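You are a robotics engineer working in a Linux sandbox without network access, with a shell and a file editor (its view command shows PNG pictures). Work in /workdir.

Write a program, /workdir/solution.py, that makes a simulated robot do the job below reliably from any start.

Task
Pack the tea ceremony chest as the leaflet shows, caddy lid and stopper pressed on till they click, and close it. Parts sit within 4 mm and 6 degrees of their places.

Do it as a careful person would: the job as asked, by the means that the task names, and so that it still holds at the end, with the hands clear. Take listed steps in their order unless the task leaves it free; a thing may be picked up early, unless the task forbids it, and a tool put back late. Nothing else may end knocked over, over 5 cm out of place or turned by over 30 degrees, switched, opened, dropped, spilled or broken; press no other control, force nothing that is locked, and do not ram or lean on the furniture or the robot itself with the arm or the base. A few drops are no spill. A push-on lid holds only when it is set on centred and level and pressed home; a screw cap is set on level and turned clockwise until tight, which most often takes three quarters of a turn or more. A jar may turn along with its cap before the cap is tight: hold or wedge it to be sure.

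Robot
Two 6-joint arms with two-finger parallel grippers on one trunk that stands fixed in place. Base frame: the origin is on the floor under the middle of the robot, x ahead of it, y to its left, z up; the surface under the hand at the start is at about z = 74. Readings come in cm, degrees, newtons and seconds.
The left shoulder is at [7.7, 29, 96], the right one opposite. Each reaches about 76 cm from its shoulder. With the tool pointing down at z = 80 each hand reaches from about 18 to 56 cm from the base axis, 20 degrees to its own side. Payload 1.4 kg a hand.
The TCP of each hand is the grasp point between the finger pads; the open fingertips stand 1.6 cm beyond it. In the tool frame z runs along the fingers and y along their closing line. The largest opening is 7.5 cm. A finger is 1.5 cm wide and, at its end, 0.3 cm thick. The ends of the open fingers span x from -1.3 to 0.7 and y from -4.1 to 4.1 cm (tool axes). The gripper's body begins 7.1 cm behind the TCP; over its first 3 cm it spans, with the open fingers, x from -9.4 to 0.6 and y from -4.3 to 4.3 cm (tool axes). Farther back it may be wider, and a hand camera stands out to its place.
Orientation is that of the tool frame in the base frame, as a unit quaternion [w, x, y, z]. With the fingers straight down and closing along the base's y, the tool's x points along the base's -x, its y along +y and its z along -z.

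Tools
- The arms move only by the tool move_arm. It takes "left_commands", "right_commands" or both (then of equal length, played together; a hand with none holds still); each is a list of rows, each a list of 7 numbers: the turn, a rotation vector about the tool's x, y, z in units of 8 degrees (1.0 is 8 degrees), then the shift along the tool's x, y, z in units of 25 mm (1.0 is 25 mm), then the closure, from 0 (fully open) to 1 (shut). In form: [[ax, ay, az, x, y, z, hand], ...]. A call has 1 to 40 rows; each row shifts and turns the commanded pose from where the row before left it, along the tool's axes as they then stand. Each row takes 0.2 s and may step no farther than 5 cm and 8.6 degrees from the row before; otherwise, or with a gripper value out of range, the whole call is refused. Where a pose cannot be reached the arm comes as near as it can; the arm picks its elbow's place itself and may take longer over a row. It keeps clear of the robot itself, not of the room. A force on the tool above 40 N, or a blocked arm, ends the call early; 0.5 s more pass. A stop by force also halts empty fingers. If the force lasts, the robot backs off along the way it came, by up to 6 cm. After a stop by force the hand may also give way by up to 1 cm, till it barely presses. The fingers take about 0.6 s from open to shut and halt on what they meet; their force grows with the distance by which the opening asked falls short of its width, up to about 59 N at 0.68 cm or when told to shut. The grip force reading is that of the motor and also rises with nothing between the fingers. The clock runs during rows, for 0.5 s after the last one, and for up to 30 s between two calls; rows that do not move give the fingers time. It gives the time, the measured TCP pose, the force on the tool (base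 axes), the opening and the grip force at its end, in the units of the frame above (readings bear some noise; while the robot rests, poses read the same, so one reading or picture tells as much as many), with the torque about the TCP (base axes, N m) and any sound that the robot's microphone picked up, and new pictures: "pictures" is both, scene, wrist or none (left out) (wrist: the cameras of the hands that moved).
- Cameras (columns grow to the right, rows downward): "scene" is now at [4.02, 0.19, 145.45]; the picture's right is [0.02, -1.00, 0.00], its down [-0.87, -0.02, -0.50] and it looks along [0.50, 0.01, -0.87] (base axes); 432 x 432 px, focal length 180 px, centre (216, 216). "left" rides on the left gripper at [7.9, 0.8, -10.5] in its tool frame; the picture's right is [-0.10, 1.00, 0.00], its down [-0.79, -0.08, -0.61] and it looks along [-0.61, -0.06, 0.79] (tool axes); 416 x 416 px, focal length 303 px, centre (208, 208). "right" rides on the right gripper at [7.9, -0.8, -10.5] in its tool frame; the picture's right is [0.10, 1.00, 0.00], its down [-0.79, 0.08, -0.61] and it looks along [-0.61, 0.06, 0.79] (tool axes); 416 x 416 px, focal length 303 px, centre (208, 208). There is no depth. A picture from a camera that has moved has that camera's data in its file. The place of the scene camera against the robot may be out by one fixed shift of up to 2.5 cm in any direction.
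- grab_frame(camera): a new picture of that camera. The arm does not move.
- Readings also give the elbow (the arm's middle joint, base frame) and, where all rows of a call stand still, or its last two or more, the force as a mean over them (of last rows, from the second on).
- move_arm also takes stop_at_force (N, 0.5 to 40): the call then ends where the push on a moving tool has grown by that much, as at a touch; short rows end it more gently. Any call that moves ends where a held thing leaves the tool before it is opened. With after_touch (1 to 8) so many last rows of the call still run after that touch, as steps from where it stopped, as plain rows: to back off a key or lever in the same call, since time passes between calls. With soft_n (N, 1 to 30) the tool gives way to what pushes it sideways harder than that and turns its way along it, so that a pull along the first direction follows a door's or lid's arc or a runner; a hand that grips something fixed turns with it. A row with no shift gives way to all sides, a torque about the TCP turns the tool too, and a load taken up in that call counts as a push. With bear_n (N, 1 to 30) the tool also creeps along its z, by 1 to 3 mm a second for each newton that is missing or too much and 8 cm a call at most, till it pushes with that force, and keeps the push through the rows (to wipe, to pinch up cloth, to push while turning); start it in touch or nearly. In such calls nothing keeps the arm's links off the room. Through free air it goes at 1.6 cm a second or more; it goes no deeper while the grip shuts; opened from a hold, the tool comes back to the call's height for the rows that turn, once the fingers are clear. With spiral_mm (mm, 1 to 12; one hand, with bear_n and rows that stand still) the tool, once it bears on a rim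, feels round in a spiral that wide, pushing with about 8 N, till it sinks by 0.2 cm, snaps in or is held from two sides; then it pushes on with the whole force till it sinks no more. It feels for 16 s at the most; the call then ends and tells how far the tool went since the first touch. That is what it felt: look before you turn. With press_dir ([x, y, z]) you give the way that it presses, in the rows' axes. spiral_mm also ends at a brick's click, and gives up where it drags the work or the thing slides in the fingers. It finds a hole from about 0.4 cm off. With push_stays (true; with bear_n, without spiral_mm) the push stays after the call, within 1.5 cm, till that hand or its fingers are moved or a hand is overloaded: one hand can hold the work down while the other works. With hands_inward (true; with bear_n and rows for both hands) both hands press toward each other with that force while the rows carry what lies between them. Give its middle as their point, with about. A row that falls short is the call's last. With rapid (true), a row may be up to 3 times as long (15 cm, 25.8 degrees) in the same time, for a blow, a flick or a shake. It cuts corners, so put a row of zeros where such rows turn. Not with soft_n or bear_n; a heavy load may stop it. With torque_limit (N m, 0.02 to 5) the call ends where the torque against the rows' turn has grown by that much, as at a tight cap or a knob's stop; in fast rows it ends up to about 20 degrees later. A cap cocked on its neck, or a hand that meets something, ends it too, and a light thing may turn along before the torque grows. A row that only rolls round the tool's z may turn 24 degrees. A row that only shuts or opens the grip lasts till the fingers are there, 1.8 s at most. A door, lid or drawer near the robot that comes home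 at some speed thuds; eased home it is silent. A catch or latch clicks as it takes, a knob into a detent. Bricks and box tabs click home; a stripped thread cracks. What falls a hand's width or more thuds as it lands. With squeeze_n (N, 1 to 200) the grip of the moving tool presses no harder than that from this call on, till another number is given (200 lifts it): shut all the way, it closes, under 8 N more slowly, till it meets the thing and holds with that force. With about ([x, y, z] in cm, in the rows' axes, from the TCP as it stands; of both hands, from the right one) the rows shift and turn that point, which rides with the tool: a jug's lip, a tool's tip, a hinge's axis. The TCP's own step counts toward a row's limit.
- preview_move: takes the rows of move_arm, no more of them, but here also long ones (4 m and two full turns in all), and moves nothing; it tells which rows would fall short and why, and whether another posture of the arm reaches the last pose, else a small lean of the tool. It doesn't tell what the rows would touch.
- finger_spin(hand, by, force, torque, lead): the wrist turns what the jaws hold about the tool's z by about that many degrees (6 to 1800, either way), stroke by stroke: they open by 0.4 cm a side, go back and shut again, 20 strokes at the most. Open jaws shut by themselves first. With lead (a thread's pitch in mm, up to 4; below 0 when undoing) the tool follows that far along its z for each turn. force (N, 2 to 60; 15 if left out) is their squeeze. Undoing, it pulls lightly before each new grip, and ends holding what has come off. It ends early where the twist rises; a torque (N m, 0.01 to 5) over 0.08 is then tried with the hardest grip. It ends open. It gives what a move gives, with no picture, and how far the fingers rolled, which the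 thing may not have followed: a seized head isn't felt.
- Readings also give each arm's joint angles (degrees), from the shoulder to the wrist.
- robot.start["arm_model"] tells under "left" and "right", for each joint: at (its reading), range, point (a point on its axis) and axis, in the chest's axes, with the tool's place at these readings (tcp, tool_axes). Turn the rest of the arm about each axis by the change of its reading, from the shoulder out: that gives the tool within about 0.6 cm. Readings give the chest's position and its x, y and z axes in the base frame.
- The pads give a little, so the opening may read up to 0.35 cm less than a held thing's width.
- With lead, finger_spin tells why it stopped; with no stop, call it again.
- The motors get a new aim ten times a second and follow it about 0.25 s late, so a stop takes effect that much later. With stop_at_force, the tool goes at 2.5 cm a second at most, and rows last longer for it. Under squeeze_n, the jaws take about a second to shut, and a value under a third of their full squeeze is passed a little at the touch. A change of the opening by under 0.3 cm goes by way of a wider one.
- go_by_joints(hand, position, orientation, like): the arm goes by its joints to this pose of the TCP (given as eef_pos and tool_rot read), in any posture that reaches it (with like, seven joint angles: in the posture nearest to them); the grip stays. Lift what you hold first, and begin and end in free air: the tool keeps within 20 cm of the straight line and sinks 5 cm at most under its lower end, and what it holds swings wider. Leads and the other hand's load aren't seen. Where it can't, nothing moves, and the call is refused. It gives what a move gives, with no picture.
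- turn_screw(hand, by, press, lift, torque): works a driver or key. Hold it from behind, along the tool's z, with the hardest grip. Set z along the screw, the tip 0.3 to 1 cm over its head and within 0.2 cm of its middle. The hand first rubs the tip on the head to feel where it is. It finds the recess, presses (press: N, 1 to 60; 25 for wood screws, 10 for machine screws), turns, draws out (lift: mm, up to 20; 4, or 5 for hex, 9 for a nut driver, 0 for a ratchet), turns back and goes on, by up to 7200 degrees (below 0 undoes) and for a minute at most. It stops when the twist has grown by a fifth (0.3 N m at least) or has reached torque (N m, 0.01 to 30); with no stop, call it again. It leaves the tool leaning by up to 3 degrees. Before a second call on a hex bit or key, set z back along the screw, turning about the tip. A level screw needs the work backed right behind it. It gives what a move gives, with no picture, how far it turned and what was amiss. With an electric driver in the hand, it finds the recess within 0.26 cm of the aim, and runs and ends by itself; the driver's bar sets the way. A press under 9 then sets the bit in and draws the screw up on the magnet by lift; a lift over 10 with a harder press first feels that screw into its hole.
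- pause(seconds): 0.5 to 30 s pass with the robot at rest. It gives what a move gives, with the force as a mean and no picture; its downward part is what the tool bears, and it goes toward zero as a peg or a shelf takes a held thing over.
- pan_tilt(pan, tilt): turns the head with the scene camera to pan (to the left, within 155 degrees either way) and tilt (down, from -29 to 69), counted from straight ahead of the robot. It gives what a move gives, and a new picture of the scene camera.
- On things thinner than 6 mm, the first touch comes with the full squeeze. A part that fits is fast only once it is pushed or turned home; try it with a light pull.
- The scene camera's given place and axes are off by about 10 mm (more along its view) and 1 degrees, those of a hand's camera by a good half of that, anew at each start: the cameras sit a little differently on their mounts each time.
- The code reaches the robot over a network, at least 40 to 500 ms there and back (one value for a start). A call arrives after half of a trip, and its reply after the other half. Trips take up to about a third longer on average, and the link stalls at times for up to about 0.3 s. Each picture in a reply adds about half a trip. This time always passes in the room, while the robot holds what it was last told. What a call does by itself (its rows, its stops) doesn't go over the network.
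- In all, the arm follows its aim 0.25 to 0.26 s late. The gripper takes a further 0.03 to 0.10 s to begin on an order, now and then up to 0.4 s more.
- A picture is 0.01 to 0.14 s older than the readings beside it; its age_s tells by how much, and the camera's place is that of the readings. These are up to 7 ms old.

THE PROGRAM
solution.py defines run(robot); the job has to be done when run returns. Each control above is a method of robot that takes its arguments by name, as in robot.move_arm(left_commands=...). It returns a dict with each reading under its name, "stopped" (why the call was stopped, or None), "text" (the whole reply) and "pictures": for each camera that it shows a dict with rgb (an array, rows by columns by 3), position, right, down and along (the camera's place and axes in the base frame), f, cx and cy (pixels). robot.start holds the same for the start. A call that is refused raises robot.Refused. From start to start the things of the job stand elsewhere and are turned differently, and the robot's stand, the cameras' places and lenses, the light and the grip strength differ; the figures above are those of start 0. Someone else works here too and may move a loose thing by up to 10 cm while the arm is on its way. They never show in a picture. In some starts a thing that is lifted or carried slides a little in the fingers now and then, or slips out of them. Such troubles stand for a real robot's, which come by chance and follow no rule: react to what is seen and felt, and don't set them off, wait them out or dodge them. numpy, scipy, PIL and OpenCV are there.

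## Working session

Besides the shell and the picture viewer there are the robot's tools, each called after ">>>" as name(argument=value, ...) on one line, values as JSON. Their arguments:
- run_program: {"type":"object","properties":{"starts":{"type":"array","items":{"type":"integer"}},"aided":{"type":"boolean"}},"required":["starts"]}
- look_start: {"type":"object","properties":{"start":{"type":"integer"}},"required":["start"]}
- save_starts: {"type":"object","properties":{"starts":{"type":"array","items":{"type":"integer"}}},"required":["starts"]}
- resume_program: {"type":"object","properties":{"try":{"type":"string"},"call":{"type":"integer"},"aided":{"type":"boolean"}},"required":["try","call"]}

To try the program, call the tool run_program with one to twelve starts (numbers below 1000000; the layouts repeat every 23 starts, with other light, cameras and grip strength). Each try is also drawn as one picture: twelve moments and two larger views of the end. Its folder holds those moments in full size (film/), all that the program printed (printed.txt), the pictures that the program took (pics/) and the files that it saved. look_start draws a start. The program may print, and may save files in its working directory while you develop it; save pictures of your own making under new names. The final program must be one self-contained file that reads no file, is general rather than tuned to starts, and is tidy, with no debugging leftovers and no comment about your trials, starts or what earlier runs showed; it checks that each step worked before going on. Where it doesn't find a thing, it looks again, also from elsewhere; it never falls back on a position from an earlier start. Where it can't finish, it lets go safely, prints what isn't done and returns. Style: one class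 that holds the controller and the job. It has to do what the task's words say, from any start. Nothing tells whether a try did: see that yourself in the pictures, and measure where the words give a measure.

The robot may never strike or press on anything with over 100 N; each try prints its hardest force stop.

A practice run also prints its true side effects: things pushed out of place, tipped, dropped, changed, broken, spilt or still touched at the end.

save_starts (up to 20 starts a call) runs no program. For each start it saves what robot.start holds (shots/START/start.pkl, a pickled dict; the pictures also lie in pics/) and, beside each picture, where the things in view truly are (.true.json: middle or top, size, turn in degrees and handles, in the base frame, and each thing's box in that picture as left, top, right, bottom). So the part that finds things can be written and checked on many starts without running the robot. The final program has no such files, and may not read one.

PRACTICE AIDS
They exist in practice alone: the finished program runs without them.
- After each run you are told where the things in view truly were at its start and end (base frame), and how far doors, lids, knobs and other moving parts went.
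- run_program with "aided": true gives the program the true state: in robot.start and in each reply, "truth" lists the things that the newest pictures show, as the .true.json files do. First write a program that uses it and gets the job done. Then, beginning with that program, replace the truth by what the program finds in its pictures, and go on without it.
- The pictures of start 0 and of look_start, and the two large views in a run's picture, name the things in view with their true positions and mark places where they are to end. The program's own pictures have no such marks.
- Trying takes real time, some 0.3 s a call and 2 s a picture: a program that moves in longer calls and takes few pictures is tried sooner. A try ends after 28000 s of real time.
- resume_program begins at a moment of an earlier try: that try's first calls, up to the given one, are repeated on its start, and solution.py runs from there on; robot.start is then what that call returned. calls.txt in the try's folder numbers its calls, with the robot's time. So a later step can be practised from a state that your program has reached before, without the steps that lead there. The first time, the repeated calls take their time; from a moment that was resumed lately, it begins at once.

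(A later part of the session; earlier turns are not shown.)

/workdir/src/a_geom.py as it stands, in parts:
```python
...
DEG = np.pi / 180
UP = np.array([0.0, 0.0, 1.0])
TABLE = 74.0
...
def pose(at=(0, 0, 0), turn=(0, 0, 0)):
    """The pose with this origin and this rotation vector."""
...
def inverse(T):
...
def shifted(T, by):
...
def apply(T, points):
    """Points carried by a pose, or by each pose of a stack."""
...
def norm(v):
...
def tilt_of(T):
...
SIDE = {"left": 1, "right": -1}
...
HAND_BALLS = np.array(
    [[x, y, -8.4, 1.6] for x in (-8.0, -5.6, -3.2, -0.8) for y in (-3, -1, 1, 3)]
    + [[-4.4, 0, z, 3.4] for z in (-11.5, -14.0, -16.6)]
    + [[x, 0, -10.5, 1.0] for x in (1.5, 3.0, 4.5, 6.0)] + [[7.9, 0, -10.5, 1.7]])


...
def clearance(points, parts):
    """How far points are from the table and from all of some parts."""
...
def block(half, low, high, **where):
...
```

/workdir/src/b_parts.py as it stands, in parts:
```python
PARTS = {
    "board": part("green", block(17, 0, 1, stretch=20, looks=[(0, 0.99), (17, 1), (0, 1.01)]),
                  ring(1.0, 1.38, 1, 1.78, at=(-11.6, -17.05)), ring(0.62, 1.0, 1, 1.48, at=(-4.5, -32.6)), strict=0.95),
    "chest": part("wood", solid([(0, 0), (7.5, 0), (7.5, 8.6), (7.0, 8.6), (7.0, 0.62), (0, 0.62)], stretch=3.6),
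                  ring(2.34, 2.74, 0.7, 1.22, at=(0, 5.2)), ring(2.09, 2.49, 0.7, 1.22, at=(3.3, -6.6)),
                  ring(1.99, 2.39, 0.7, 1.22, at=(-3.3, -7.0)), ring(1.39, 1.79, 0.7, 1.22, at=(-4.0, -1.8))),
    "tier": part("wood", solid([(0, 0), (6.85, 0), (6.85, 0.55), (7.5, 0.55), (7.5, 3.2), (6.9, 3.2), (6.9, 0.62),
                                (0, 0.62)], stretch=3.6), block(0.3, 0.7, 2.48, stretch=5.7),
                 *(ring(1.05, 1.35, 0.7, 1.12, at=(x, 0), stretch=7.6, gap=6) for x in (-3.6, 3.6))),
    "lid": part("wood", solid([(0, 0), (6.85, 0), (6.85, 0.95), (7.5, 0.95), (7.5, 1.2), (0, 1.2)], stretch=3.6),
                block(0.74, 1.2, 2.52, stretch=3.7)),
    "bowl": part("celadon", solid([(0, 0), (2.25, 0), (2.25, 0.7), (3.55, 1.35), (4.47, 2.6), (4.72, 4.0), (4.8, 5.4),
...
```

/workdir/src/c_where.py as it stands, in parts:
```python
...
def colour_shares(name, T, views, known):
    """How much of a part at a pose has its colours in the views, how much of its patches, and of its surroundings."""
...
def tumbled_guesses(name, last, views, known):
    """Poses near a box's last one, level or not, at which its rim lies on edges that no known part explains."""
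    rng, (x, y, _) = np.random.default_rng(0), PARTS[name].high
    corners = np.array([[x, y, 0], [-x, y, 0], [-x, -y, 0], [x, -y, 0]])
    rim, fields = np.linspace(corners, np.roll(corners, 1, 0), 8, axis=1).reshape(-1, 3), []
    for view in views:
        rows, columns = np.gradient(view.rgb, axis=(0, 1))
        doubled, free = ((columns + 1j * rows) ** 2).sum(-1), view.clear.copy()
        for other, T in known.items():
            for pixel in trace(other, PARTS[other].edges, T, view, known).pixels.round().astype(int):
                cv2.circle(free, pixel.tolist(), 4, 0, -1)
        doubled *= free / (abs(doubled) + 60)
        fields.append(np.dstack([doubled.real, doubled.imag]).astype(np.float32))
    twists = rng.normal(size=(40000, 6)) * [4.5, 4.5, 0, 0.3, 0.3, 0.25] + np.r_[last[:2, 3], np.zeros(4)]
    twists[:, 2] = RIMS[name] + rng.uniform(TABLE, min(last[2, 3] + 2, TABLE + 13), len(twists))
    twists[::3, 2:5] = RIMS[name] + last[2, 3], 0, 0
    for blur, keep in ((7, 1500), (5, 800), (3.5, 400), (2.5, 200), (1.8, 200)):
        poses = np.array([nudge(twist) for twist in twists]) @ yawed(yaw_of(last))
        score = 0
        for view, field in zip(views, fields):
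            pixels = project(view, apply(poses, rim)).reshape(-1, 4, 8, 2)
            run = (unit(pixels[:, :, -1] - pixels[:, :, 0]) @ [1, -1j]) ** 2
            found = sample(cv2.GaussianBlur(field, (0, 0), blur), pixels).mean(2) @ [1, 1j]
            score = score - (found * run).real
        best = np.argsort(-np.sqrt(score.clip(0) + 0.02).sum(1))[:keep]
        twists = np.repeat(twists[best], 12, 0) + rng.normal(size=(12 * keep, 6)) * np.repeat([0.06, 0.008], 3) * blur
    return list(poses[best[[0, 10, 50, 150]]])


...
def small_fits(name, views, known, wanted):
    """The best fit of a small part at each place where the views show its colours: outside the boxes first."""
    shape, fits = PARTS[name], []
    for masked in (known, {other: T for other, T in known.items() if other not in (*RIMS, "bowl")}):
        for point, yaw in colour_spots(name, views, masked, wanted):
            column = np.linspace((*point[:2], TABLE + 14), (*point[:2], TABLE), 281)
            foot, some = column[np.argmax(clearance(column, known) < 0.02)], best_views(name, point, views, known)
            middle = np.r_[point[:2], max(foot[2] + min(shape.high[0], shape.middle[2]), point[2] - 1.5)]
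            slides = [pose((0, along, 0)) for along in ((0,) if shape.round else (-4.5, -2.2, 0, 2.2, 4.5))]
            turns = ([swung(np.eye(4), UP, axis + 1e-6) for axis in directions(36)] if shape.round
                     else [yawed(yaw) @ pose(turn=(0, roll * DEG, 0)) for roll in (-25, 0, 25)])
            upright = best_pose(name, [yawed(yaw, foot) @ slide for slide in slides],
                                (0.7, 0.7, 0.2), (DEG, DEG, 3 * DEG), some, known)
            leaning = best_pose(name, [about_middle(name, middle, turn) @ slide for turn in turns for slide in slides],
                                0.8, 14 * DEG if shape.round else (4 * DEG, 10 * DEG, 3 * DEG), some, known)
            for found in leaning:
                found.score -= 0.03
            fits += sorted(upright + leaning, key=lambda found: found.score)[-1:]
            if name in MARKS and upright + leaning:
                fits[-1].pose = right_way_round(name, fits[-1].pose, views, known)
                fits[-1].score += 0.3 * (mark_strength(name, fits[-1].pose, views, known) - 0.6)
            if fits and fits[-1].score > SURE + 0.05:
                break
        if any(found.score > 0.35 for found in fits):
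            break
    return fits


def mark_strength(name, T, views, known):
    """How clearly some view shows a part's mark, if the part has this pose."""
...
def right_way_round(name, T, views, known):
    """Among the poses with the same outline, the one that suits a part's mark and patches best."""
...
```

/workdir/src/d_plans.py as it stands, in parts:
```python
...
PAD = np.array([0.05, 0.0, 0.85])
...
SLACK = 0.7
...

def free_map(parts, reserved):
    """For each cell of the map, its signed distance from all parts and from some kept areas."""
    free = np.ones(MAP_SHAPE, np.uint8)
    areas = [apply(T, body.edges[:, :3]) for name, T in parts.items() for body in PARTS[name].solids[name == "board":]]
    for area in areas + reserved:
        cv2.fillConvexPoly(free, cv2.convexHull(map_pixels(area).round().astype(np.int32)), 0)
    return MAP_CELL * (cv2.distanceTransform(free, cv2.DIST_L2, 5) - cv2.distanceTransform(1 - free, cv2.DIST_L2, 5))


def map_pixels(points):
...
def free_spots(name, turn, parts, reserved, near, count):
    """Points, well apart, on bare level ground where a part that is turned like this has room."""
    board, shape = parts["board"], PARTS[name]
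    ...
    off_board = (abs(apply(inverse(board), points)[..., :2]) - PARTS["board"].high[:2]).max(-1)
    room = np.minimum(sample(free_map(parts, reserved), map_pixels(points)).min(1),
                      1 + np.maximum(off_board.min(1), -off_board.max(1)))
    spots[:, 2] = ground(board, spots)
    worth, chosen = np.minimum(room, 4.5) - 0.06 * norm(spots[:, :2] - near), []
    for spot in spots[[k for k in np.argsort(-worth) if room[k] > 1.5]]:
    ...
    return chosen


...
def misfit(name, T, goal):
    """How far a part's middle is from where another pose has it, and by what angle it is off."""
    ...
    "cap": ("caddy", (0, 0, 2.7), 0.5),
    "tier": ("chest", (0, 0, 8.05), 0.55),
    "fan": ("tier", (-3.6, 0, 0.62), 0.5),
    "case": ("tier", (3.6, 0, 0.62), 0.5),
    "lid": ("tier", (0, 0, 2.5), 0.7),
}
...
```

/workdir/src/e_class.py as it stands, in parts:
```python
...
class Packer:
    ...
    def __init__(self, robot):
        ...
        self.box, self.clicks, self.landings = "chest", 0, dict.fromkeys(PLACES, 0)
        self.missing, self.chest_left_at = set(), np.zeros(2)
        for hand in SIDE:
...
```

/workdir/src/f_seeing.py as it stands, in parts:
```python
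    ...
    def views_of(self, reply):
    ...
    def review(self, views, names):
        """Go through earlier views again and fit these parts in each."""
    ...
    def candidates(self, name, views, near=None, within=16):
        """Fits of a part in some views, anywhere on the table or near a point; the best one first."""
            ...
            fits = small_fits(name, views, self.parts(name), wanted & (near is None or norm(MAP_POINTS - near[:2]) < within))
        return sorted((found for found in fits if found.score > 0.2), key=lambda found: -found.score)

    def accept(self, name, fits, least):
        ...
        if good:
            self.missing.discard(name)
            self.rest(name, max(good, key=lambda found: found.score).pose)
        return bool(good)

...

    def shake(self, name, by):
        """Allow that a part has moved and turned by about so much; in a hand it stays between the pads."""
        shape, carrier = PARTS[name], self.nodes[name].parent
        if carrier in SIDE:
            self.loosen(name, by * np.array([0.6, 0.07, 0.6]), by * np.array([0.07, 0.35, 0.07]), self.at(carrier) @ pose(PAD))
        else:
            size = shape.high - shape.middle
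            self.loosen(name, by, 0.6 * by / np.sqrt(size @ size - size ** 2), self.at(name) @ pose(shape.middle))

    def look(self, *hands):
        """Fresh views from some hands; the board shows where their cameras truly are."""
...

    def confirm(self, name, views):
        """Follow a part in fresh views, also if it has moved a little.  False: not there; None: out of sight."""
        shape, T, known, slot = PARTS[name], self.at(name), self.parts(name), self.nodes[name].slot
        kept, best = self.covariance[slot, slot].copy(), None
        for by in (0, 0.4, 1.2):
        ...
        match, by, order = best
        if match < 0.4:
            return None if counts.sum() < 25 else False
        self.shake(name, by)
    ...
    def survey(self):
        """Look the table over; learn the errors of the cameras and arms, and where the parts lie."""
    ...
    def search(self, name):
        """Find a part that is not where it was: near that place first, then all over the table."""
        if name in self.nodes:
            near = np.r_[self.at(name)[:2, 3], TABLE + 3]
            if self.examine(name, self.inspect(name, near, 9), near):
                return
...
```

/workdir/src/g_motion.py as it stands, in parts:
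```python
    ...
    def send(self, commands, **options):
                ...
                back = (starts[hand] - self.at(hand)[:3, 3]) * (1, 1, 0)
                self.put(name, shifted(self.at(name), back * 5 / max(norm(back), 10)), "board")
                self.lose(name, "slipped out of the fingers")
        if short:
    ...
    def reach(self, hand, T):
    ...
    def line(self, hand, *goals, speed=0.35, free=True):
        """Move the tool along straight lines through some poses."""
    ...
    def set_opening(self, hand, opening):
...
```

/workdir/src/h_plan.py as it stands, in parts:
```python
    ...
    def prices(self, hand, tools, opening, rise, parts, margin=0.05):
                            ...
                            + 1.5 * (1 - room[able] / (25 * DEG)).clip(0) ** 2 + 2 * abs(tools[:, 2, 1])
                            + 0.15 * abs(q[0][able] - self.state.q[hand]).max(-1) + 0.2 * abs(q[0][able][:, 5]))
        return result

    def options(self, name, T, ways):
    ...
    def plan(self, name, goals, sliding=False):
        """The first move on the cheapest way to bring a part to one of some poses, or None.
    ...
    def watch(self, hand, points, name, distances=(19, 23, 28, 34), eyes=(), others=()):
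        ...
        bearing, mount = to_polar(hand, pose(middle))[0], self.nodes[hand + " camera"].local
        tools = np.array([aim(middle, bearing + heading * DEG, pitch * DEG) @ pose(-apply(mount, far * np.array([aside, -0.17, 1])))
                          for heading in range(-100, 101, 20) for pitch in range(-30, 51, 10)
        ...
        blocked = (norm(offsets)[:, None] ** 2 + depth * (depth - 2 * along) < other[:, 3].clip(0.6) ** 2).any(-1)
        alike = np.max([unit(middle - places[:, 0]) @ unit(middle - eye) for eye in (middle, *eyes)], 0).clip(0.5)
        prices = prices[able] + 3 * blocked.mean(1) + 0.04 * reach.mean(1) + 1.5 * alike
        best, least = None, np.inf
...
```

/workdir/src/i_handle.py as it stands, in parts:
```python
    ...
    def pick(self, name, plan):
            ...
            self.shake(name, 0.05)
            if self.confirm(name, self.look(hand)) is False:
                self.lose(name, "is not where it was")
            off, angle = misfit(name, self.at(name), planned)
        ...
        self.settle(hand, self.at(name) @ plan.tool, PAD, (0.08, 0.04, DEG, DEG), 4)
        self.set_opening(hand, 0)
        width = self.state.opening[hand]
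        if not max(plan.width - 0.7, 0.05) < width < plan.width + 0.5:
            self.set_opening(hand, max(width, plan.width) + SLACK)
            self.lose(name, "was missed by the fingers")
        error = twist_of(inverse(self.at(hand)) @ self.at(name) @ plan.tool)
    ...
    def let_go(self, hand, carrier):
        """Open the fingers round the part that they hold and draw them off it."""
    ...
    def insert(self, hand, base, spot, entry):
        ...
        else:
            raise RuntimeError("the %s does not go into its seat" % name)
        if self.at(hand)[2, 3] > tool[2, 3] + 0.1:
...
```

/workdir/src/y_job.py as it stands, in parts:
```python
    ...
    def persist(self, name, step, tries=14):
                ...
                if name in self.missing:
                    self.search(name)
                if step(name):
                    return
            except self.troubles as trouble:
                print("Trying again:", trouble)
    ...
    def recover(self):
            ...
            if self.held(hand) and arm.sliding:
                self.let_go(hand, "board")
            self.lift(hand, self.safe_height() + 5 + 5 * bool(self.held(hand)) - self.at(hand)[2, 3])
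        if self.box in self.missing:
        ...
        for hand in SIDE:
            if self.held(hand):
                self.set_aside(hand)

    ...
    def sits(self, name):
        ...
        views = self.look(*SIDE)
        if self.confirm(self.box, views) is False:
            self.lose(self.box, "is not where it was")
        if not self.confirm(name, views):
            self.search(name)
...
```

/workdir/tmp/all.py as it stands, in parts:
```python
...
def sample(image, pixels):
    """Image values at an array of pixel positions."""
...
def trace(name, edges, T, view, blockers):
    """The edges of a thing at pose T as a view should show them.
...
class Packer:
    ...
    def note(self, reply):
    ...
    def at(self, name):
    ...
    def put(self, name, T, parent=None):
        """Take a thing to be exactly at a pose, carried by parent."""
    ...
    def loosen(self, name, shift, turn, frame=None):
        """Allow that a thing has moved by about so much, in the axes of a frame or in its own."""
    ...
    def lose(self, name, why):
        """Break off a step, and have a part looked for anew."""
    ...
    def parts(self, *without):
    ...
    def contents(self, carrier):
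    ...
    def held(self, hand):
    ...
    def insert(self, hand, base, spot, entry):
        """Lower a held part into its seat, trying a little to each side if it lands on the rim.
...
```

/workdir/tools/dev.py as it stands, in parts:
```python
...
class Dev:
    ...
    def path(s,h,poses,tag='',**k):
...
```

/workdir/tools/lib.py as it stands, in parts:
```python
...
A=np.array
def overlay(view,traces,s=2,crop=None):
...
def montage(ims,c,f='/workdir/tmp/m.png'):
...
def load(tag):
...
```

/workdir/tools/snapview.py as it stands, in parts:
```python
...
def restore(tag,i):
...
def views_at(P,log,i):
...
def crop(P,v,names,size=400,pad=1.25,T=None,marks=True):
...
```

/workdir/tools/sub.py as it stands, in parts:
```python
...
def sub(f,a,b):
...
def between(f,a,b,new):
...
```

```bash
cd /workdir; grep -e "cand fan" -e "see fan" runs/024_start2/notes.txt | cut -c1-150 | head -12; cat > tmp/q.py <<'E'
import sys;sys.path.insert(0,'tools')
from snapview import *
tag='024_start2';log=load(tag);P=restore(tag,590);ims=[]
for i in [i for i in range(574,591) if log[i][0]=='grab_frame']:
    P.note(log[i-1][2])
    for v in views_at(P,log,i): ims.append(crop(P,v,['fan'],340,1.05,marks=False))
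montage(ims[:4],4)
E
python tmp/q.py
```

```text
16 51s    cand fan 0.29 [26.  26.6 74.8] t90 0.29 [26.  26.6 74.8] t90 0.27 [26.  26.6 74.8] t90
16 51s    cand fan 0.27 [26.  26.6 74.8] t90 0.27 [26.  26.6 74.8] t90 0.26 [26.  26.6 74.8] t90
25 96s    cand fan 0.48 [24.5 26.8 74.8] t88 0.48 [24.5 26.8 74.8] t88 0.48 [24.5 26.8 74.8] t88
34 120s    cand fan 0.37 [24.5 26.  74.9] t88 0.36 [24.5 26.8 74.9] t88 0.36 [24.5 26.8 74.9] t88
43 142s    cand fan 0.54 [26.4 26.6 75.1] t40 0.54 [26.4 26.5 75.1] t40 0.54 [26.4 26.6 75. ] t40
557 813s    cand fan 0.38 [26.3 26.6 75.1] t89 0.36 [26.2 26.1 75.2] t89 0.36 [26.2 26.1 75.1] t89
566 833s    cand fan 0.41 [25.9 26.5 74.5] t68 0.31 [24.8 26.6 74.7] t88
575 849s    cand fan 0.34 [24.5 26.7 74.6] t90 0.34 [24.5 26.7 74.6] t90 0.34 [24.5 26.7 74.6] t90
584 877s    cand fan 0.44 [26.  26.5 74.2] t70 0.42 [26.1 26.8 74.2] t71 0.29 [26.2 30.8 74.9] t68
587 887s     see fan True l93/143 
589 889s     see fan True l88/147 
597 900s     see fan True l91/101 
```

View /workdir/tmp/m.png

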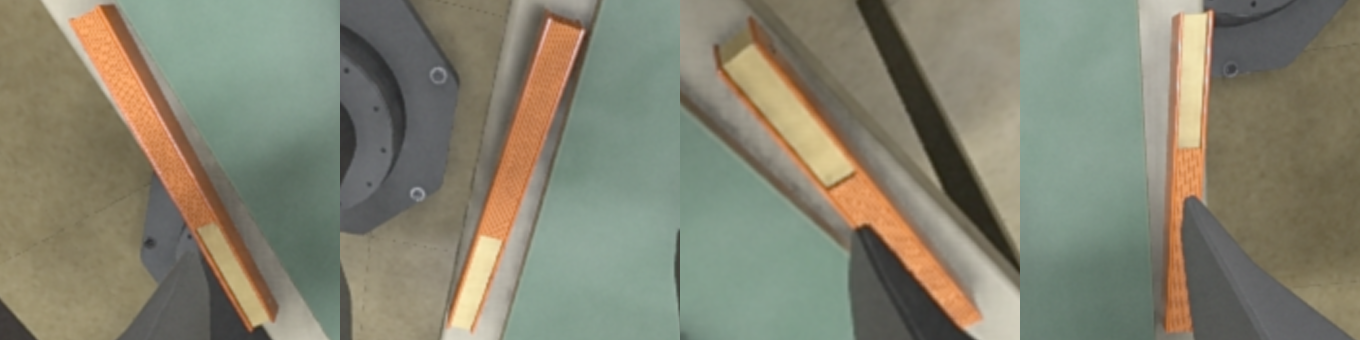

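```bash
cd /workdir/src; PYTHONPATH=../tools python - <<'E'
from sub import *
sub('b_parts.py','(6.85, 0), (6.85, 0.95), (7.5, 0.95)','(6.8, 0), (6.8, 0.6), (7.5, 0.6)')
sub('b_parts.py','block(0.74, 1.2, 2.52,','block(0.74, 1.2, 2.6,')
sub('b_parts.py','(6.85, 0.55), (7.5, 0.55)','(6.85, 0.6), (7.5, 0.6)')
sub('d_plans.py','(0, 0, 8.05), 0.55)','(0, 0, 8.0), 0.6)')
sub('d_plans.py','(0, 0, 2.5), 0.7)','(0, 0, 2.6), 0.6)')
sub('a_geom.py','''    [[x, y, -8.4, 1.6] for x in (-8.0, -5.6, -3.2, -0.8) for y in (-3, -1, 1, 3)]
''','''    [[x, y, -8.4, 1.6] for x in (-8.0, -5.6, -3.2, -0.8) for y in (-3, -1, 1, 3)]
    + [[-9.1, y, z, 0.5] for y in np.linspace(-4, 4, 7) for z in (-7.4, -9.8)]
    + [[x, y, -7.4, 0.5] for x in np.linspace(-7.8, 0.3, 7) for y in (-4, 4)]
''')
sub('c_where.py','''                fits[-1].pose = right_way_round(name, fits[-1].pose, views, known)
                fits[-1].score += 0.3 * (mark_strength(name, fits[-1].pose, views, known) - 0.6)
''','''                T = fits[-1].pose = right_way_round(name, fits[-1].pose, views, known)
                sign = colour_shares(name, T, some, known)[1] if shape.patches else mark_strength(name, T, views, known)
                fits[-1].score += 0.3 * (sign - 0.6)
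''')
sub('c_where.py','''        score = 0
''','''        score = np.zeros((len(poses), 4))
''')
sub('f_seeing.py','''        return sorted((found for found in fits if found.score > 0.2), key=lambda found: -found.score)
''','''        fits = sorted((found for found in fits if found.score > 0.2), key=lambda found: -found.score)
        return [found for k, found in enumerate(fits) if all(misfit(name, found.pose, better.pose)[0] > 1 for better in fits[:k])]
''')
# dropping
sub('d_plans.py','def free_map(','''def depth_under(name, T, parts):
    """How far a part can go straight down from a pose till it meets something."""
    depths = np.arange(0, 50, 0.25)
    points = apply(T, PARTS[name].points) - depths[:, None, None] * UP
    return depths[(clearance(points, parts).min(1) < 0.05).argmax()]


def free_map(''')
sub('g_motion.py','''                self.put(name, shifted(self.at(name), back * 5 / max(norm(back), 10)), "board")
''','''                T = shifted(self.at(name), back * 5 / max(norm(back), 10))
                self.put(name, shifted(T, -UP * depth_under(name, T, self.parts(name))), "board")
''')
between('y_job.py','''                if self.held(hand):
                    points =''','''                    self.let_go(hand, "board")
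                self.park''','''                for name in self.contents(hand)[:1]:
                    depth = depth_under(name, self.at(name), self.parts(name))
                    self.line(hand, shifted(self.at(hand), -depth * UP), speed=0.2, free=False)
''')
sub('f_seeing.py','''            near = np.r_[self.at(name)[:2, 3], TABLE + 3]
''','''            near = apply(self.at(name), PARTS[name].middle)
''')
# room round staged parts
sub('d_plans.py','''    room = np.minimum(sample(free_map(parts, reserved), map_pixels(points)).min(1),
                      1 + np.maximum(off_board.min(1), -off_board.max(1)))
''','''    apart = sample(free_map(parts, reserved), map_pixels(points)).min(1)
    room = np.minimum(apart, 1 + np.maximum(off_board.min(1), -off_board.max(1)))
''')
sub('d_plans.py','np.minimum(room, 4.5) - 0.06','np.minimum(room, 4.5) + 0.2 * np.minimum(apart, 12) - 0.06')
# witness
sub('h_plan.py','np.array([aside, -0.17, 1])','np.array([aside, -0.28, 1])')
sub('h_plan.py','''        alike = np.max(''','''        x, y, z = np.moveaxis(apply(inverse(tools @ mount), points), -1, 0)
        blocked |= (abs(x) > np.where(y < -0.1 * z, 0.64, 0.25) * z) | (abs(y + 0.16 * z) > 0.48 * z)
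        alike = np.max(''')
sub('h_plan.py','+ 0.04 * reach.mean(1) + 1.5 * alike','+ 0.04 * reach.mean(1) + 0.2 * reach.std(1) * bool(others) + 1.5 * alike')
# graded confirm
between('f_seeing.py','    def shake(','    def look(','''    def shake(self, name, by):
        """Allow that a part has moved and turned by about so much: between the pads that hold it, or on its support."""
        shape, carrier, T = PARTS[name], self.nodes[name].parent, self.at(name)
        if carrier in SIDE:
            self.loosen(name, by * np.array([0.6, 0.07, 0.6]), by * np.array([0.07, 0.35, 0.07]), self.at(carrier) @ pose(PAD))
        else:
            size, out = shape.high - shape.middle, min(by, 0.3) if tilt_of(T) < 5 * DEG else by
            self.loosen(name, (by, by, out), 0.6 * np.array([out, out, by]) / np.sqrt(size @ size - size ** 2), T @ pose(shape.middle))

''')
between('f_seeing.py','    def confirm(','        kept, best','''    def confirm(self, name, views, least=0.4):
        """Follow a part in fresh views, also if it has moved a little.  False: not there; None: out of sight."""
        shape, T, known, slot = PARTS[name], self.at(name), self.parts(name), self.nodes[name].slot
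''')
sub('f_seeing.py','''        if match < 0.4:
''','''        if match < least:
''')
sub('f_seeing.py','''            self.missing.discard(name)
''','''            self.missing.discard(name)
            self.last_found = name
''')
sub('e_class.py','self.missing, self.chest_left_at = set(), np.zeros(2)','self.missing, self.last_found, self.chest_left_at, self.mishaps = set(), None, np.zeros(2), []')
sub('f_seeing.py','''                self.search(name)

    def make_map''','''                self.search(name)
        self.last_found = None

    def make_map''')
sub('i_handle.py','''            if self.confirm(name, self.look(hand)) is False:
''','''            if self.confirm(name, self.look(hand), 0.6 if height and name != self.last_found else 0.4) is False:
''')
sub('i_handle.py','''        self.set_opening(hand, 0)
        width = self.state.opening[hand]
        if not max(plan.width - 0.7, 0.05) < width < plan.width + 0.5:
            self.set_opening(hand, max(width, plan.width) + SLACK)
''','''        if norm(apply(self.at(hand) - self.at(name) @ plan.tool, PAD)) > 0.4:
            self.mishaps.append(tool)
            self.lose(name, "is blocked from this side")
        self.set_opening(hand, 0)
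        width = self.state.opening[hand]
        if not max(plan.width - 0.7, 0.05) < width < plan.width + 0.5:
            self.set_opening(hand, max(width, plan.width) + SLACK)
            self.mishaps.append(tool)
''')
sub('i_handle.py','''            raise RuntimeError("the %s does not go into''','''            self.mishaps.append(tool)
            raise RuntimeError("the %s does not go into''')
sub('h_plan.py','''0.2 * abs(q[0][able][:, 5]))
''','''0.2 * abs(q[0][able][:, 5])
                            + sum(3 * np.exp(-(((tools - bad) / (0.5, 0.5, 0.5, 4)) ** 2).sum((1, 2))) for bad in self.mishaps))
''')
sub('y_job.py','''        if self.confirm(self.box, views) is False:
            self.lose(self.box, "is not where it was")
        if not''','''        if self.confirm(self.box, views) is False and name != "lid":
            self.lose(self.box, "is not where it was")
        if not''')
E
cd ..; grep "cand bowl" runs/024_start10/notes.txt | cut -c1-120;  grep -e cand runs/024_start10/notes.txt | head -16 | awk '{printf "%s %s; ",$4,$5}'; cat > tmp/q.py <<'E'
import sys;sys.path.insert(0,'tools')
from t_find import *
tag='024_start10';ims=[];P,V,o=survey(tag,False);l=load(tag)
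ii=[int(x.split()[0]) for x in open('runs/%s/notes.txt'%tag) if 'cand bowl' in x and int(x.split()[0])>16];W=[]
for i in range(17,ii[1]+1):
    r=l[i][2]
    if 'left_eef_pos' in r: P.note(r)
    W+=P.views_of(r)
W=W[-3:];P.review(W,list(P.parts()));del P.candidates
f=P.candidates('bowl',W,A([51.4,-7.2,78]),7)[0];K=P.parts()
print(f.score,f.match,f.detail,f.count,f.share,colour_shares('bowl',f.pose,W,K),f.pose[:3,3],P.gains)
for v in W: ims.append(overlay(v,[trace('bowl',PARTS['bowl'].edges,f.pose,v,{})],1.1)[:330])
montage(ims,3)
E
python tmp/q.py
```

```text
16 59s    cand bowl 0.35 [56.9 -6.4 74.5] t10 0.35 [56.9 -6.4 74.5] t10 0.29 [44.8 -6.1 74.3] t4
113 350s    cand bowl 0.36 [56.9 -6.4 74.5] t10 0.31 [44.8 -6.1 74.3] t4 0.31 [44.8 -6.1 74.3] t4
122 389s    cand bowl 0.42 [56.6 -6.6 74.8] t6 0.41 [56.7 -6.5 74.7] t6
131 413s    cand bowl
140 445s    cand bowl
156 516s    cand bowl 0.46 [57.2 -6.6 74.6] t10 0.33 [45.2 -7.2 74.9] t2 0.28 [45.2 -7.1 74.9] t2
165 565s    cand bowl 0.29 [58.5 -5.9 75.2] t28 0.27 [58.1 -6.5 75.2] t23
174 591s    cand bowl
183 622s    cand bowl
chest 0.33; tier 0.34; lid 0.34; chest 0.33; tier 0.34; lid 0.34; bowl 0.35; pad 0.39; jar 0.51; caddy 0.21; cap 0.27; fan ; holder 0.28; case 0.35; tube 0.22; whisk 0.40; Traceback (most recent call last):
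  File "/workdir/tmp/q.py", line 3, in <module>
    tag='024_start10';ims=[];P,V,o=survey(tag,False);l=load(tag)
                                   ~~~~~~^^^^^^^^^^^
  File "/workdir/tools/t_find.py", line 13, in survey
    l=load(tag);P=Packer(Record(start=l[0][2]));V=[];t0=time.time()
                  ~~~~~~^^^^^^^^^^^^^^^^^^^^^^^
  File "/workdir/tmp/all.py", line 1165, in __init__
    self.robot, self.troubles = robot, (RuntimeError, robot.Refused)
                                                      ^^^^^^^^^^^^^
AttributeError: 'types.SimpleNamespace' object has no attribute 'Refused'
```

View /workdir/tmp/m.png

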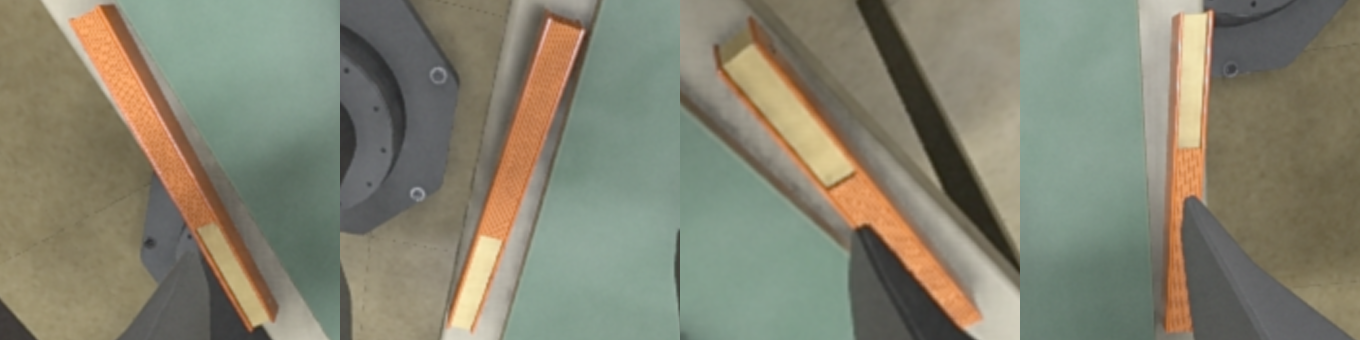

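```bash
cd /workdir; ls src tools tmp | head -100; wc -l src/*.py; cat tools/t_find.py
```

```text
src:
a_geom.py
b_parts.py
c_colour.py
c_vision.py
c_where.py
d_paths.py
d_plans.py
e_class.py
f_belief.py
f_seeing.py
g_motion.py
h_plan.py
i_handle.py
y_job.py
z_dev.py

tmp:
B.pkl
all.py
c100.pkl
c101.pkl
c102.pkl
c107.pkl
c116.pkl
c117.pkl
c118.pkl
c119.pkl
c120.pkl
c121.pkl
c127.pkl
c129.pkl
c132.pkl
c135.pkl
c137.pkl
cal1.pkl
cal2.pkl
col.pkl
find.txt
fing.pkl
m.png
m2.png
m3.png
pv.py
q.py
v1.py
w021_start8.pkl
w021_start9.pkl
w100.pkl
w101.pkl
w102.pkl
w107.pkl
w116.pkl
w117.pkl
w118.pkl
w119.pkl
w120.pkl
w121.pkl
w127.pkl
w129.pkl
w132.pkl
w135.pkl
w137.pkl
x.py

tools:
body.py
build.sh
cache.py
cal1.py
cal2.py
calls.py
closeups.py
colours.py
crops.py
dbg_plan.py
dev.py
edgestat.py
ends.py
ev.sh
faces.py
far.py
fing.py
fitfing.py
fitfing2.py
fr.py
fr2.py
grid.py
kin.py
kin0.py
label.py
lagdata.py
layouts.py
leads.py
lib.py
meet.py
meet2.py
meet3.py
mont.py
moves.py
   336 src/a_geom.py
    51 src/b_parts.py
    37 src/c_colour.py
   187 src/c_vision.py
   242 src/c_where.py
   103 src/d_paths.py
   197 src/d_plans.py
    28 src/e_class.py
   107 src/f_belief.py
   221 src/f_seeing.py
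   177 src/g_motion.py
    92 src/h_plan.py
   243 src/i_handle.py
   162 src/y_job.py
    71 src/z_dev.py
  2254 total
from lib import *
import lib
TAGS='100 101 102 107 116 117 118 119 120 121 127 129 132 135 137'.split()
def gauge(P,tr):
    N=[n for n in ('board',*RIMS) if n in P.nodes];a,b=[A([tr[n]['centre'][:2] for n in N]),A([P.at(n)[:2,3] for n in N])];za,zb=(a-a.mean(0))@[1,1j],(b-b.mean(0))@[1,1j]
    return yawed(np.angle(za@zb.conj()),[*a.mean(0),0])@pose([*-b.mean(0),0])
SC={}
for fn in ('box_fits','small_fits'):
    def w(name,*a,f=getattr(lib,fn)):
        r=f(name,*a);SC[name]=sorted(r,key=lambda f:-f.score);return r
    setattr(lib,fn,w)
def survey(tag,small=True):
    l=load(tag);P=Packer(Record(start=l[0][2]));V=[];t0=time.time()
    for i,(c,k,r) in enumerate(l):
        if i: P.note(r)
        vs=P.views_of(r)
        for v in vs: v.i=i
        V+=vs
        if c=='pan_tilt': P.find_board(r);break
    tr=first_truth(l[:i+1]);out=[tag];f=P.candidates
    if not small: P.candidates=lambda n,v:f(n,v) if n in RIMS else []
    P.make_map(V);G=gauge(P,tr)
    for n in list(PARTS)[1:]:
        if n not in P.nodes: out.append('\n    MISS %s %s'%(n,['%.2f'%f.score for f in SC.get(n,[])][:4]));continue
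        T=G@P.at(n);t=tr.get(n);f=SC[n][0]
        if not t: out.append(n+'?');continue
        e=apply(T,PARTS[n].middle)-t['centre'];tt=min(t['tilt'],180-t['tilt']) if n in REVERSIBLE else t['tilt'];dt=tilt_of(T)/DEG-tt;per=360 if n in MARKS else 180;dy=0 if PARTS[n].round else (yaw_of(T)/DEG-t['yaw']-90+per/2)%per-per/2
        if norm(e)>.6 or abs(dt)>6 or abs(dy)>3: out.append('\n    BAD %s %s dt%.0f dy%.0f m%.2f s%.2f'%(n,e,dt,dy,f.match,f.score))
        else: out.append('%s%.0f'%(n[:3],100*f.score))
        if n in MARKS: out.append('(%.0f/%.0f)'%tuple(100*mark_strength(n,P.at(n)@yawed(a),V,P.parts(n)) for a in (0,np.pi)))
    if small: pickle.dump((P.parts(),{h:(P.at(h+' base'),P.arms[h].errors) for h in SIDE}),open(f'/workdir/tmp/w{tag}.pkl','wb'))
    out.append('%.0fs'%(time.time()-t0))
    return P,V,' '.join(sorted(out,key=lambda s:s[0]=='\n'))
def one(tag): return survey(tag,'big' not in os.environ)[2]
if __name__=='__main__':
    from multiprocessing import Pool
    for o in Pool(2).imap(one,sys.argv[1:] or TAGS): print(o,flush=True)
```

```bash
cd /workdir; cat src/f_seeing.py
```

```text
    # ---------------------------------------------------------------------------- seeing

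    def views_of(self, reply):
        return [self.aligned(make_view(hand, reply["pictures"][hand], self.state))
                for hand in SIDE if hand in (reply.get("pictures") or {})]

    def aligned(self, view):
        """A view with its pose, colours and mask of the robot as they are now believed to have been."""
        self.advance(view.state)
        view.pose, view.gains = self.at(view.camera), self.gains.get(view.hand, view.gains)
        mask_robot(view, {hand: (self.at(hand), self.body(hand)) for hand in SIDE})
        return view

    def calibrate(self, view):
        """Find how a hand's camera sits from the outline of the fingers."""
        whole = Record(**{**vars(self.aligned(view)), "clear": view.frame})
        slope, tool = self.relation(view.hand, view.camera), self.at(view.hand)
        guesses = [np.r_[depth * (inverse(tool) @ view.pose)[:3, 2], 0, 0, 0] for depth in (-1.4, -0.7, 0, 0.7, 1.4)]
        fits = [fit(view.hand, finger_edges(view.state.opening[view.hand]), tool @ nudge(guess),
                    slope @ self.covariance @ slope.T + FIT_FLOOR, [whole], {}) for guess in guesses]
        guess, found = max(zip(guesses, fits), key=lambda pair: pair[1].match)
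        self.update(slope, found.information, found.pull + found.information @ guess, 0.98)

    def track(self, name, view):
        """Refine a part's pose in a view, if that shows it well."""
        slope, view.pose = self.relation(name, view.camera), self.at(view.camera)
        found = fit(name, PARTS[name].edges, self.at(name), slope @ self.covariance @ slope.T + FIT_FLOOR,
                    [view], self.parts())
        if found and found.count >= 14 and found.surprise < 6:
            if found.match > (0.7 if found.share < 0.25 and found.count < 60 else 0.2 if name == "board" else 0.46):
                self.update(slope, found.information, found.pull)
                view.pose = self.at(view.camera)

    def review(self, views, names):
        """Go through earlier views again and fit these parts in each."""
        now = self.state
        for view in views:
            self.aligned(view)
            for name in names:
                self.track(name, view)
        self.advance(now)

    def find_board(self, reply):
        view = make_view("scene", reply["pictures"]["scene"], self.state)
        mask_robot(view, {hand: (self.at(hand), self.body(hand)) for hand in SIDE})
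        view.gains = white_balance([view])
        guesses = rectangle_guesses("board", [view], [100 * likeness(view.rgb * view.gains, ["green"])], TABLE + 1)
        if guesses and colour_shares("board", shifted(guesses[0], -UP), [view], {})[0] > 0.2:
            self.put("board", shifted(guesses[0], -UP))
            self.loosen("board", (1.5, 1.5, 0), (0, 0, 2 * DEG))
        return "board" in self.nodes

    def candidates(self, name, views, near=None, within=16):
        """Fits of a part in some views, anywhere on the table or near a point; the best one first."""
        if name in RIMS:
            fits = box_fits(name, views, self.parts(name, *self.contents(name)), self.parts().get(name))
        else:
            wanted = (abs(MAP_POINTS - self.at("board")[:2, 3] - (5, 0)) < (28, 62)).all(-1)
            fits = small_fits(name, views, self.parts(name), wanted & (near is None or norm(MAP_POINTS - near[:2]) < within))
        fits = sorted((found for found in fits if found.score > 0.2), key=lambda found: -found.score)
        return [found for k, found in enumerate(fits) if all(misfit(name, found.pose, better.pose)[0] > 1 for better in fits[:k])]

    def accept(self, name, fits, least):
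        """Take up the best of some fits, if it is good enough."""
        good = [found for found in fits if found.score > least]
        if good:
            self.missing.discard(name)
            self.last_found = name
            self.rest(name, max(good, key=lambda found: found.score).pose)
        return bool(good)

    def rest(self, name, T):
        """Take a part to lie loose at about this pose, and quite upright if it is nearly so on level ground."""
        shape, board = PARTS[name], self.at("board")
        if name in REVERSIBLE and T[2, 2] < 0:
            T = turned_over(name, T, (np.pi, 0, 0))
        if name in RIMS and T[0, 0] < 0:
            T = T @ yawed(np.pi)
        floor = ground(board, apply(T, 0.7 * shape.points[shape.points[:, 2] < 0.1]))
        if tilt_of(T) < (7 if shape.round else 2) * DEG and np.ptp(floor) == 0 and abs(T[2, 3] - floor[0]) < 0.35:
            self.put(name, yawed(yaw_of(T), (*apply(T, shape.middle)[:2], floor[0])), "board")
            self.loosen(name, (0.25, 0.25, 0.04), (0.3 * DEG, 0.3 * DEG, DEG))
        else:
            self.put(name, T, "board")
            self.shake(name, 0.25)

    def shake(self, name, by):
        """Allow that a part has moved and turned by about so much: between the pads that hold it, or on its support."""
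        shape, carrier, T = PARTS[name], self.nodes[name].parent, self.at(name)
        if carrier in SIDE:
            self.loosen(name, by * np.array([0.6, 0.07, 0.6]), by * np.array([0.07, 0.35, 0.07]), self.at(carrier) @ pose(PAD))
        else:
            size, out = shape.high - shape.middle, min(by, 0.3) if tilt_of(T) < 5 * DEG else by
            self.loosen(name, (by, by, out), 0.6 * np.array([out, out, by]) / np.sqrt(size @ size - size ** 2), T @ pose(shape.middle))

    def look(self, *hands):
        """Fresh views from some hands; the board shows where their cameras truly are."""
        views = [view for hand in hands for view in self.views_of(self.robot.grab_frame(camera=hand))]
        for view in views:
            self.track("board", view)
        return views

    def confirm(self, name, views, least=0.4):
        """Follow a part in fresh views, also if it has moved a little.  False: not there; None: out of sight."""
        shape, T, known, slot = PARTS[name], self.at(name), self.parts(name), self.nodes[name].slot
        kept, best = self.covariance[slot, slot].copy(), None
        for by in (0, 0.4, 1.2):
            self.shake(name, by)
            slopes = [self.relation(name, view.camera) for view in views]
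            fits = [fit(name, shape.edges, T, slope @ self.covariance @ slope.T + FIT_FLOOR, [view], known)
                    for slope, view in zip(slopes, views)]
            self.covariance[slot, slot] = kept
            counts = np.array([found.count if found else 0 for found in fits])
            hits = counts * [found.match if found else 0 for found in fits]
            match = hits.sum() / (counts.sum() + 6) - 0.1 * np.sqrt(by)
            if best is None or match > best[0]:
                best = match, by, np.argsort(-hits)
            if match > 0.64:
                break
        match, by, order = best
        if match < least:
            return None if counts.sum() < 25 else False
        self.shake(name, by)
        for k in order:
            self.track(name, views[k])
        if name in MARKS and self.nodes[name].parent not in SIDE:
            self.check_mark(name, views)
        return True

    def check_mark(self, name, views):
        """Take a part to lie another way round if its mark clearly shows that."""
        known, old = self.parts(name), self.at(name)
        new = right_way_round(name, old, views, known)
        if mark_strength(name, new, views, known) > max(0.6, mark_strength(name, old, views, known) + 0.12):
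            self.rest(name, new)

    def tour(self):
        """Lead both hands over the table and collect their views."""
        views = []
        for step in range(len(LOOKOUTS)):
            goals = {hand: joints_for(hand, lookout(hand, step + 3 * (hand == "left"))) for hand in SIDE}
            reply = self.follow({hand: paced(hand, np.linspace(self.state.q[hand], goal, 12))
                                 for hand, goal in goals.items()}, pictures="wrist")
            views += self.views_of(reply)
            for arm in self.arms.values():
                arm.opening = WIDE
        return views

    def survey(self):
        """Look the table over; learn the errors of the cameras and arms, and where the parts lie."""
        views = self.views_of(self.robot.start)
        for hand, arm in self.arms.items():
            self.anchor(hand)
            arm.opening = 3.0
        views += self.tour()
        self.follow({hand: paced(hand, np.linspace(self.state.q[hand], joints_for(hand, parked(hand, 65)), 12))
                     for hand in SIDE})
        if not any(self.find_board(self.note(self.robot.pan_tilt(pan=pan, tilt=tilt)))
                   for pan, tilt in ((0, 60), (0, 50), (15, 60), (-15, 60))):
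            raise RuntimeError("the work board is not in sight")
        self.make_map(views)
        for name in PARTS:
            if name not in self.nodes and not self.examine(name, views):
                self.search(name)
        self.last_found = None

    def make_map(self, views):
        self.gains = {hand: white_balance([view for view in views if view.hand == hand]) for hand in SIDE}
        now = self.state
        for view in views[:4]:
            self.calibrate(view)
        self.advance(now)
        doubt = self.covariance.copy()
        self.review(views, ["board"])
        for name in ("board", *RIMS):
            if name == "board" or self.accept(name, self.candidates(name, views), 0.4):
                self.covariance[:len(doubt)] = self.covariance[:, :len(doubt)] = 0
                self.covariance[:len(doubt), :len(doubt)] = 0.1 * doubt
                self.review(views, list(self.parts())[::-1])
        for name in PARTS:
            if name not in self.nodes:
                self.accept(name, self.candidates(name, views), SURE)

    def inspect(self, name, point, within):
        """Views from three sides of where a part may lie, within some distance of a point."""
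        views, spread = [], min(within + max(PARTS[name].radius - 6, 0), 12)
        distances = min(15 + 2 * spread, 31) + np.array([0, 5, 10])
        for _ in range(3):
            for hand in sorted(SIDE, key=lambda hand: norm(point - shoulder(hand))):
                eyes = [view.pose[:3, 3] for view in views]
                if not self.held(hand) and self.watch(hand, point + directions(40) * (spread, spread, 0), name, distances, eyes):
                    views += self.look(hand)
                    break
        self.review(views, list(self.parts(name)))
        return views

    def examine(self, name, views, near=None, least=0.42):
        """Find a part in some views, with a close look at each place that leaves doubt."""
        fits = []
        for found in self.candidates(name, views, near)[:3]:
            point = apply(found.pose, PARTS[name].middle)
            fits += [found] if found.score > SURE else self.candidates(name, self.inspect(name, point, 2), point, 7)
            if self.accept(name, fits, SURE):
                return True
        return self.accept(name, fits, least - 0.06 * (name in RIMS))

    def search(self, name):
        """Find a part that is not where it was: near that place first, then all over the table."""
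        if name in self.nodes:
            near = apply(self.at(name), PARTS[name].middle)
            if self.examine(name, self.inspect(name, near, 9), near):
                return
        for hand in SIDE:
            if self.held(hand):
                self.set_aside(hand)
            self.travel(hand, lookout(hand, 2))
        views = self.tour()
        self.review(views, list(self.parts(name)))
        if not self.examine(name, views, least=0.33):
            raise RuntimeError("the %s is nowhere to be seen" % name)
```

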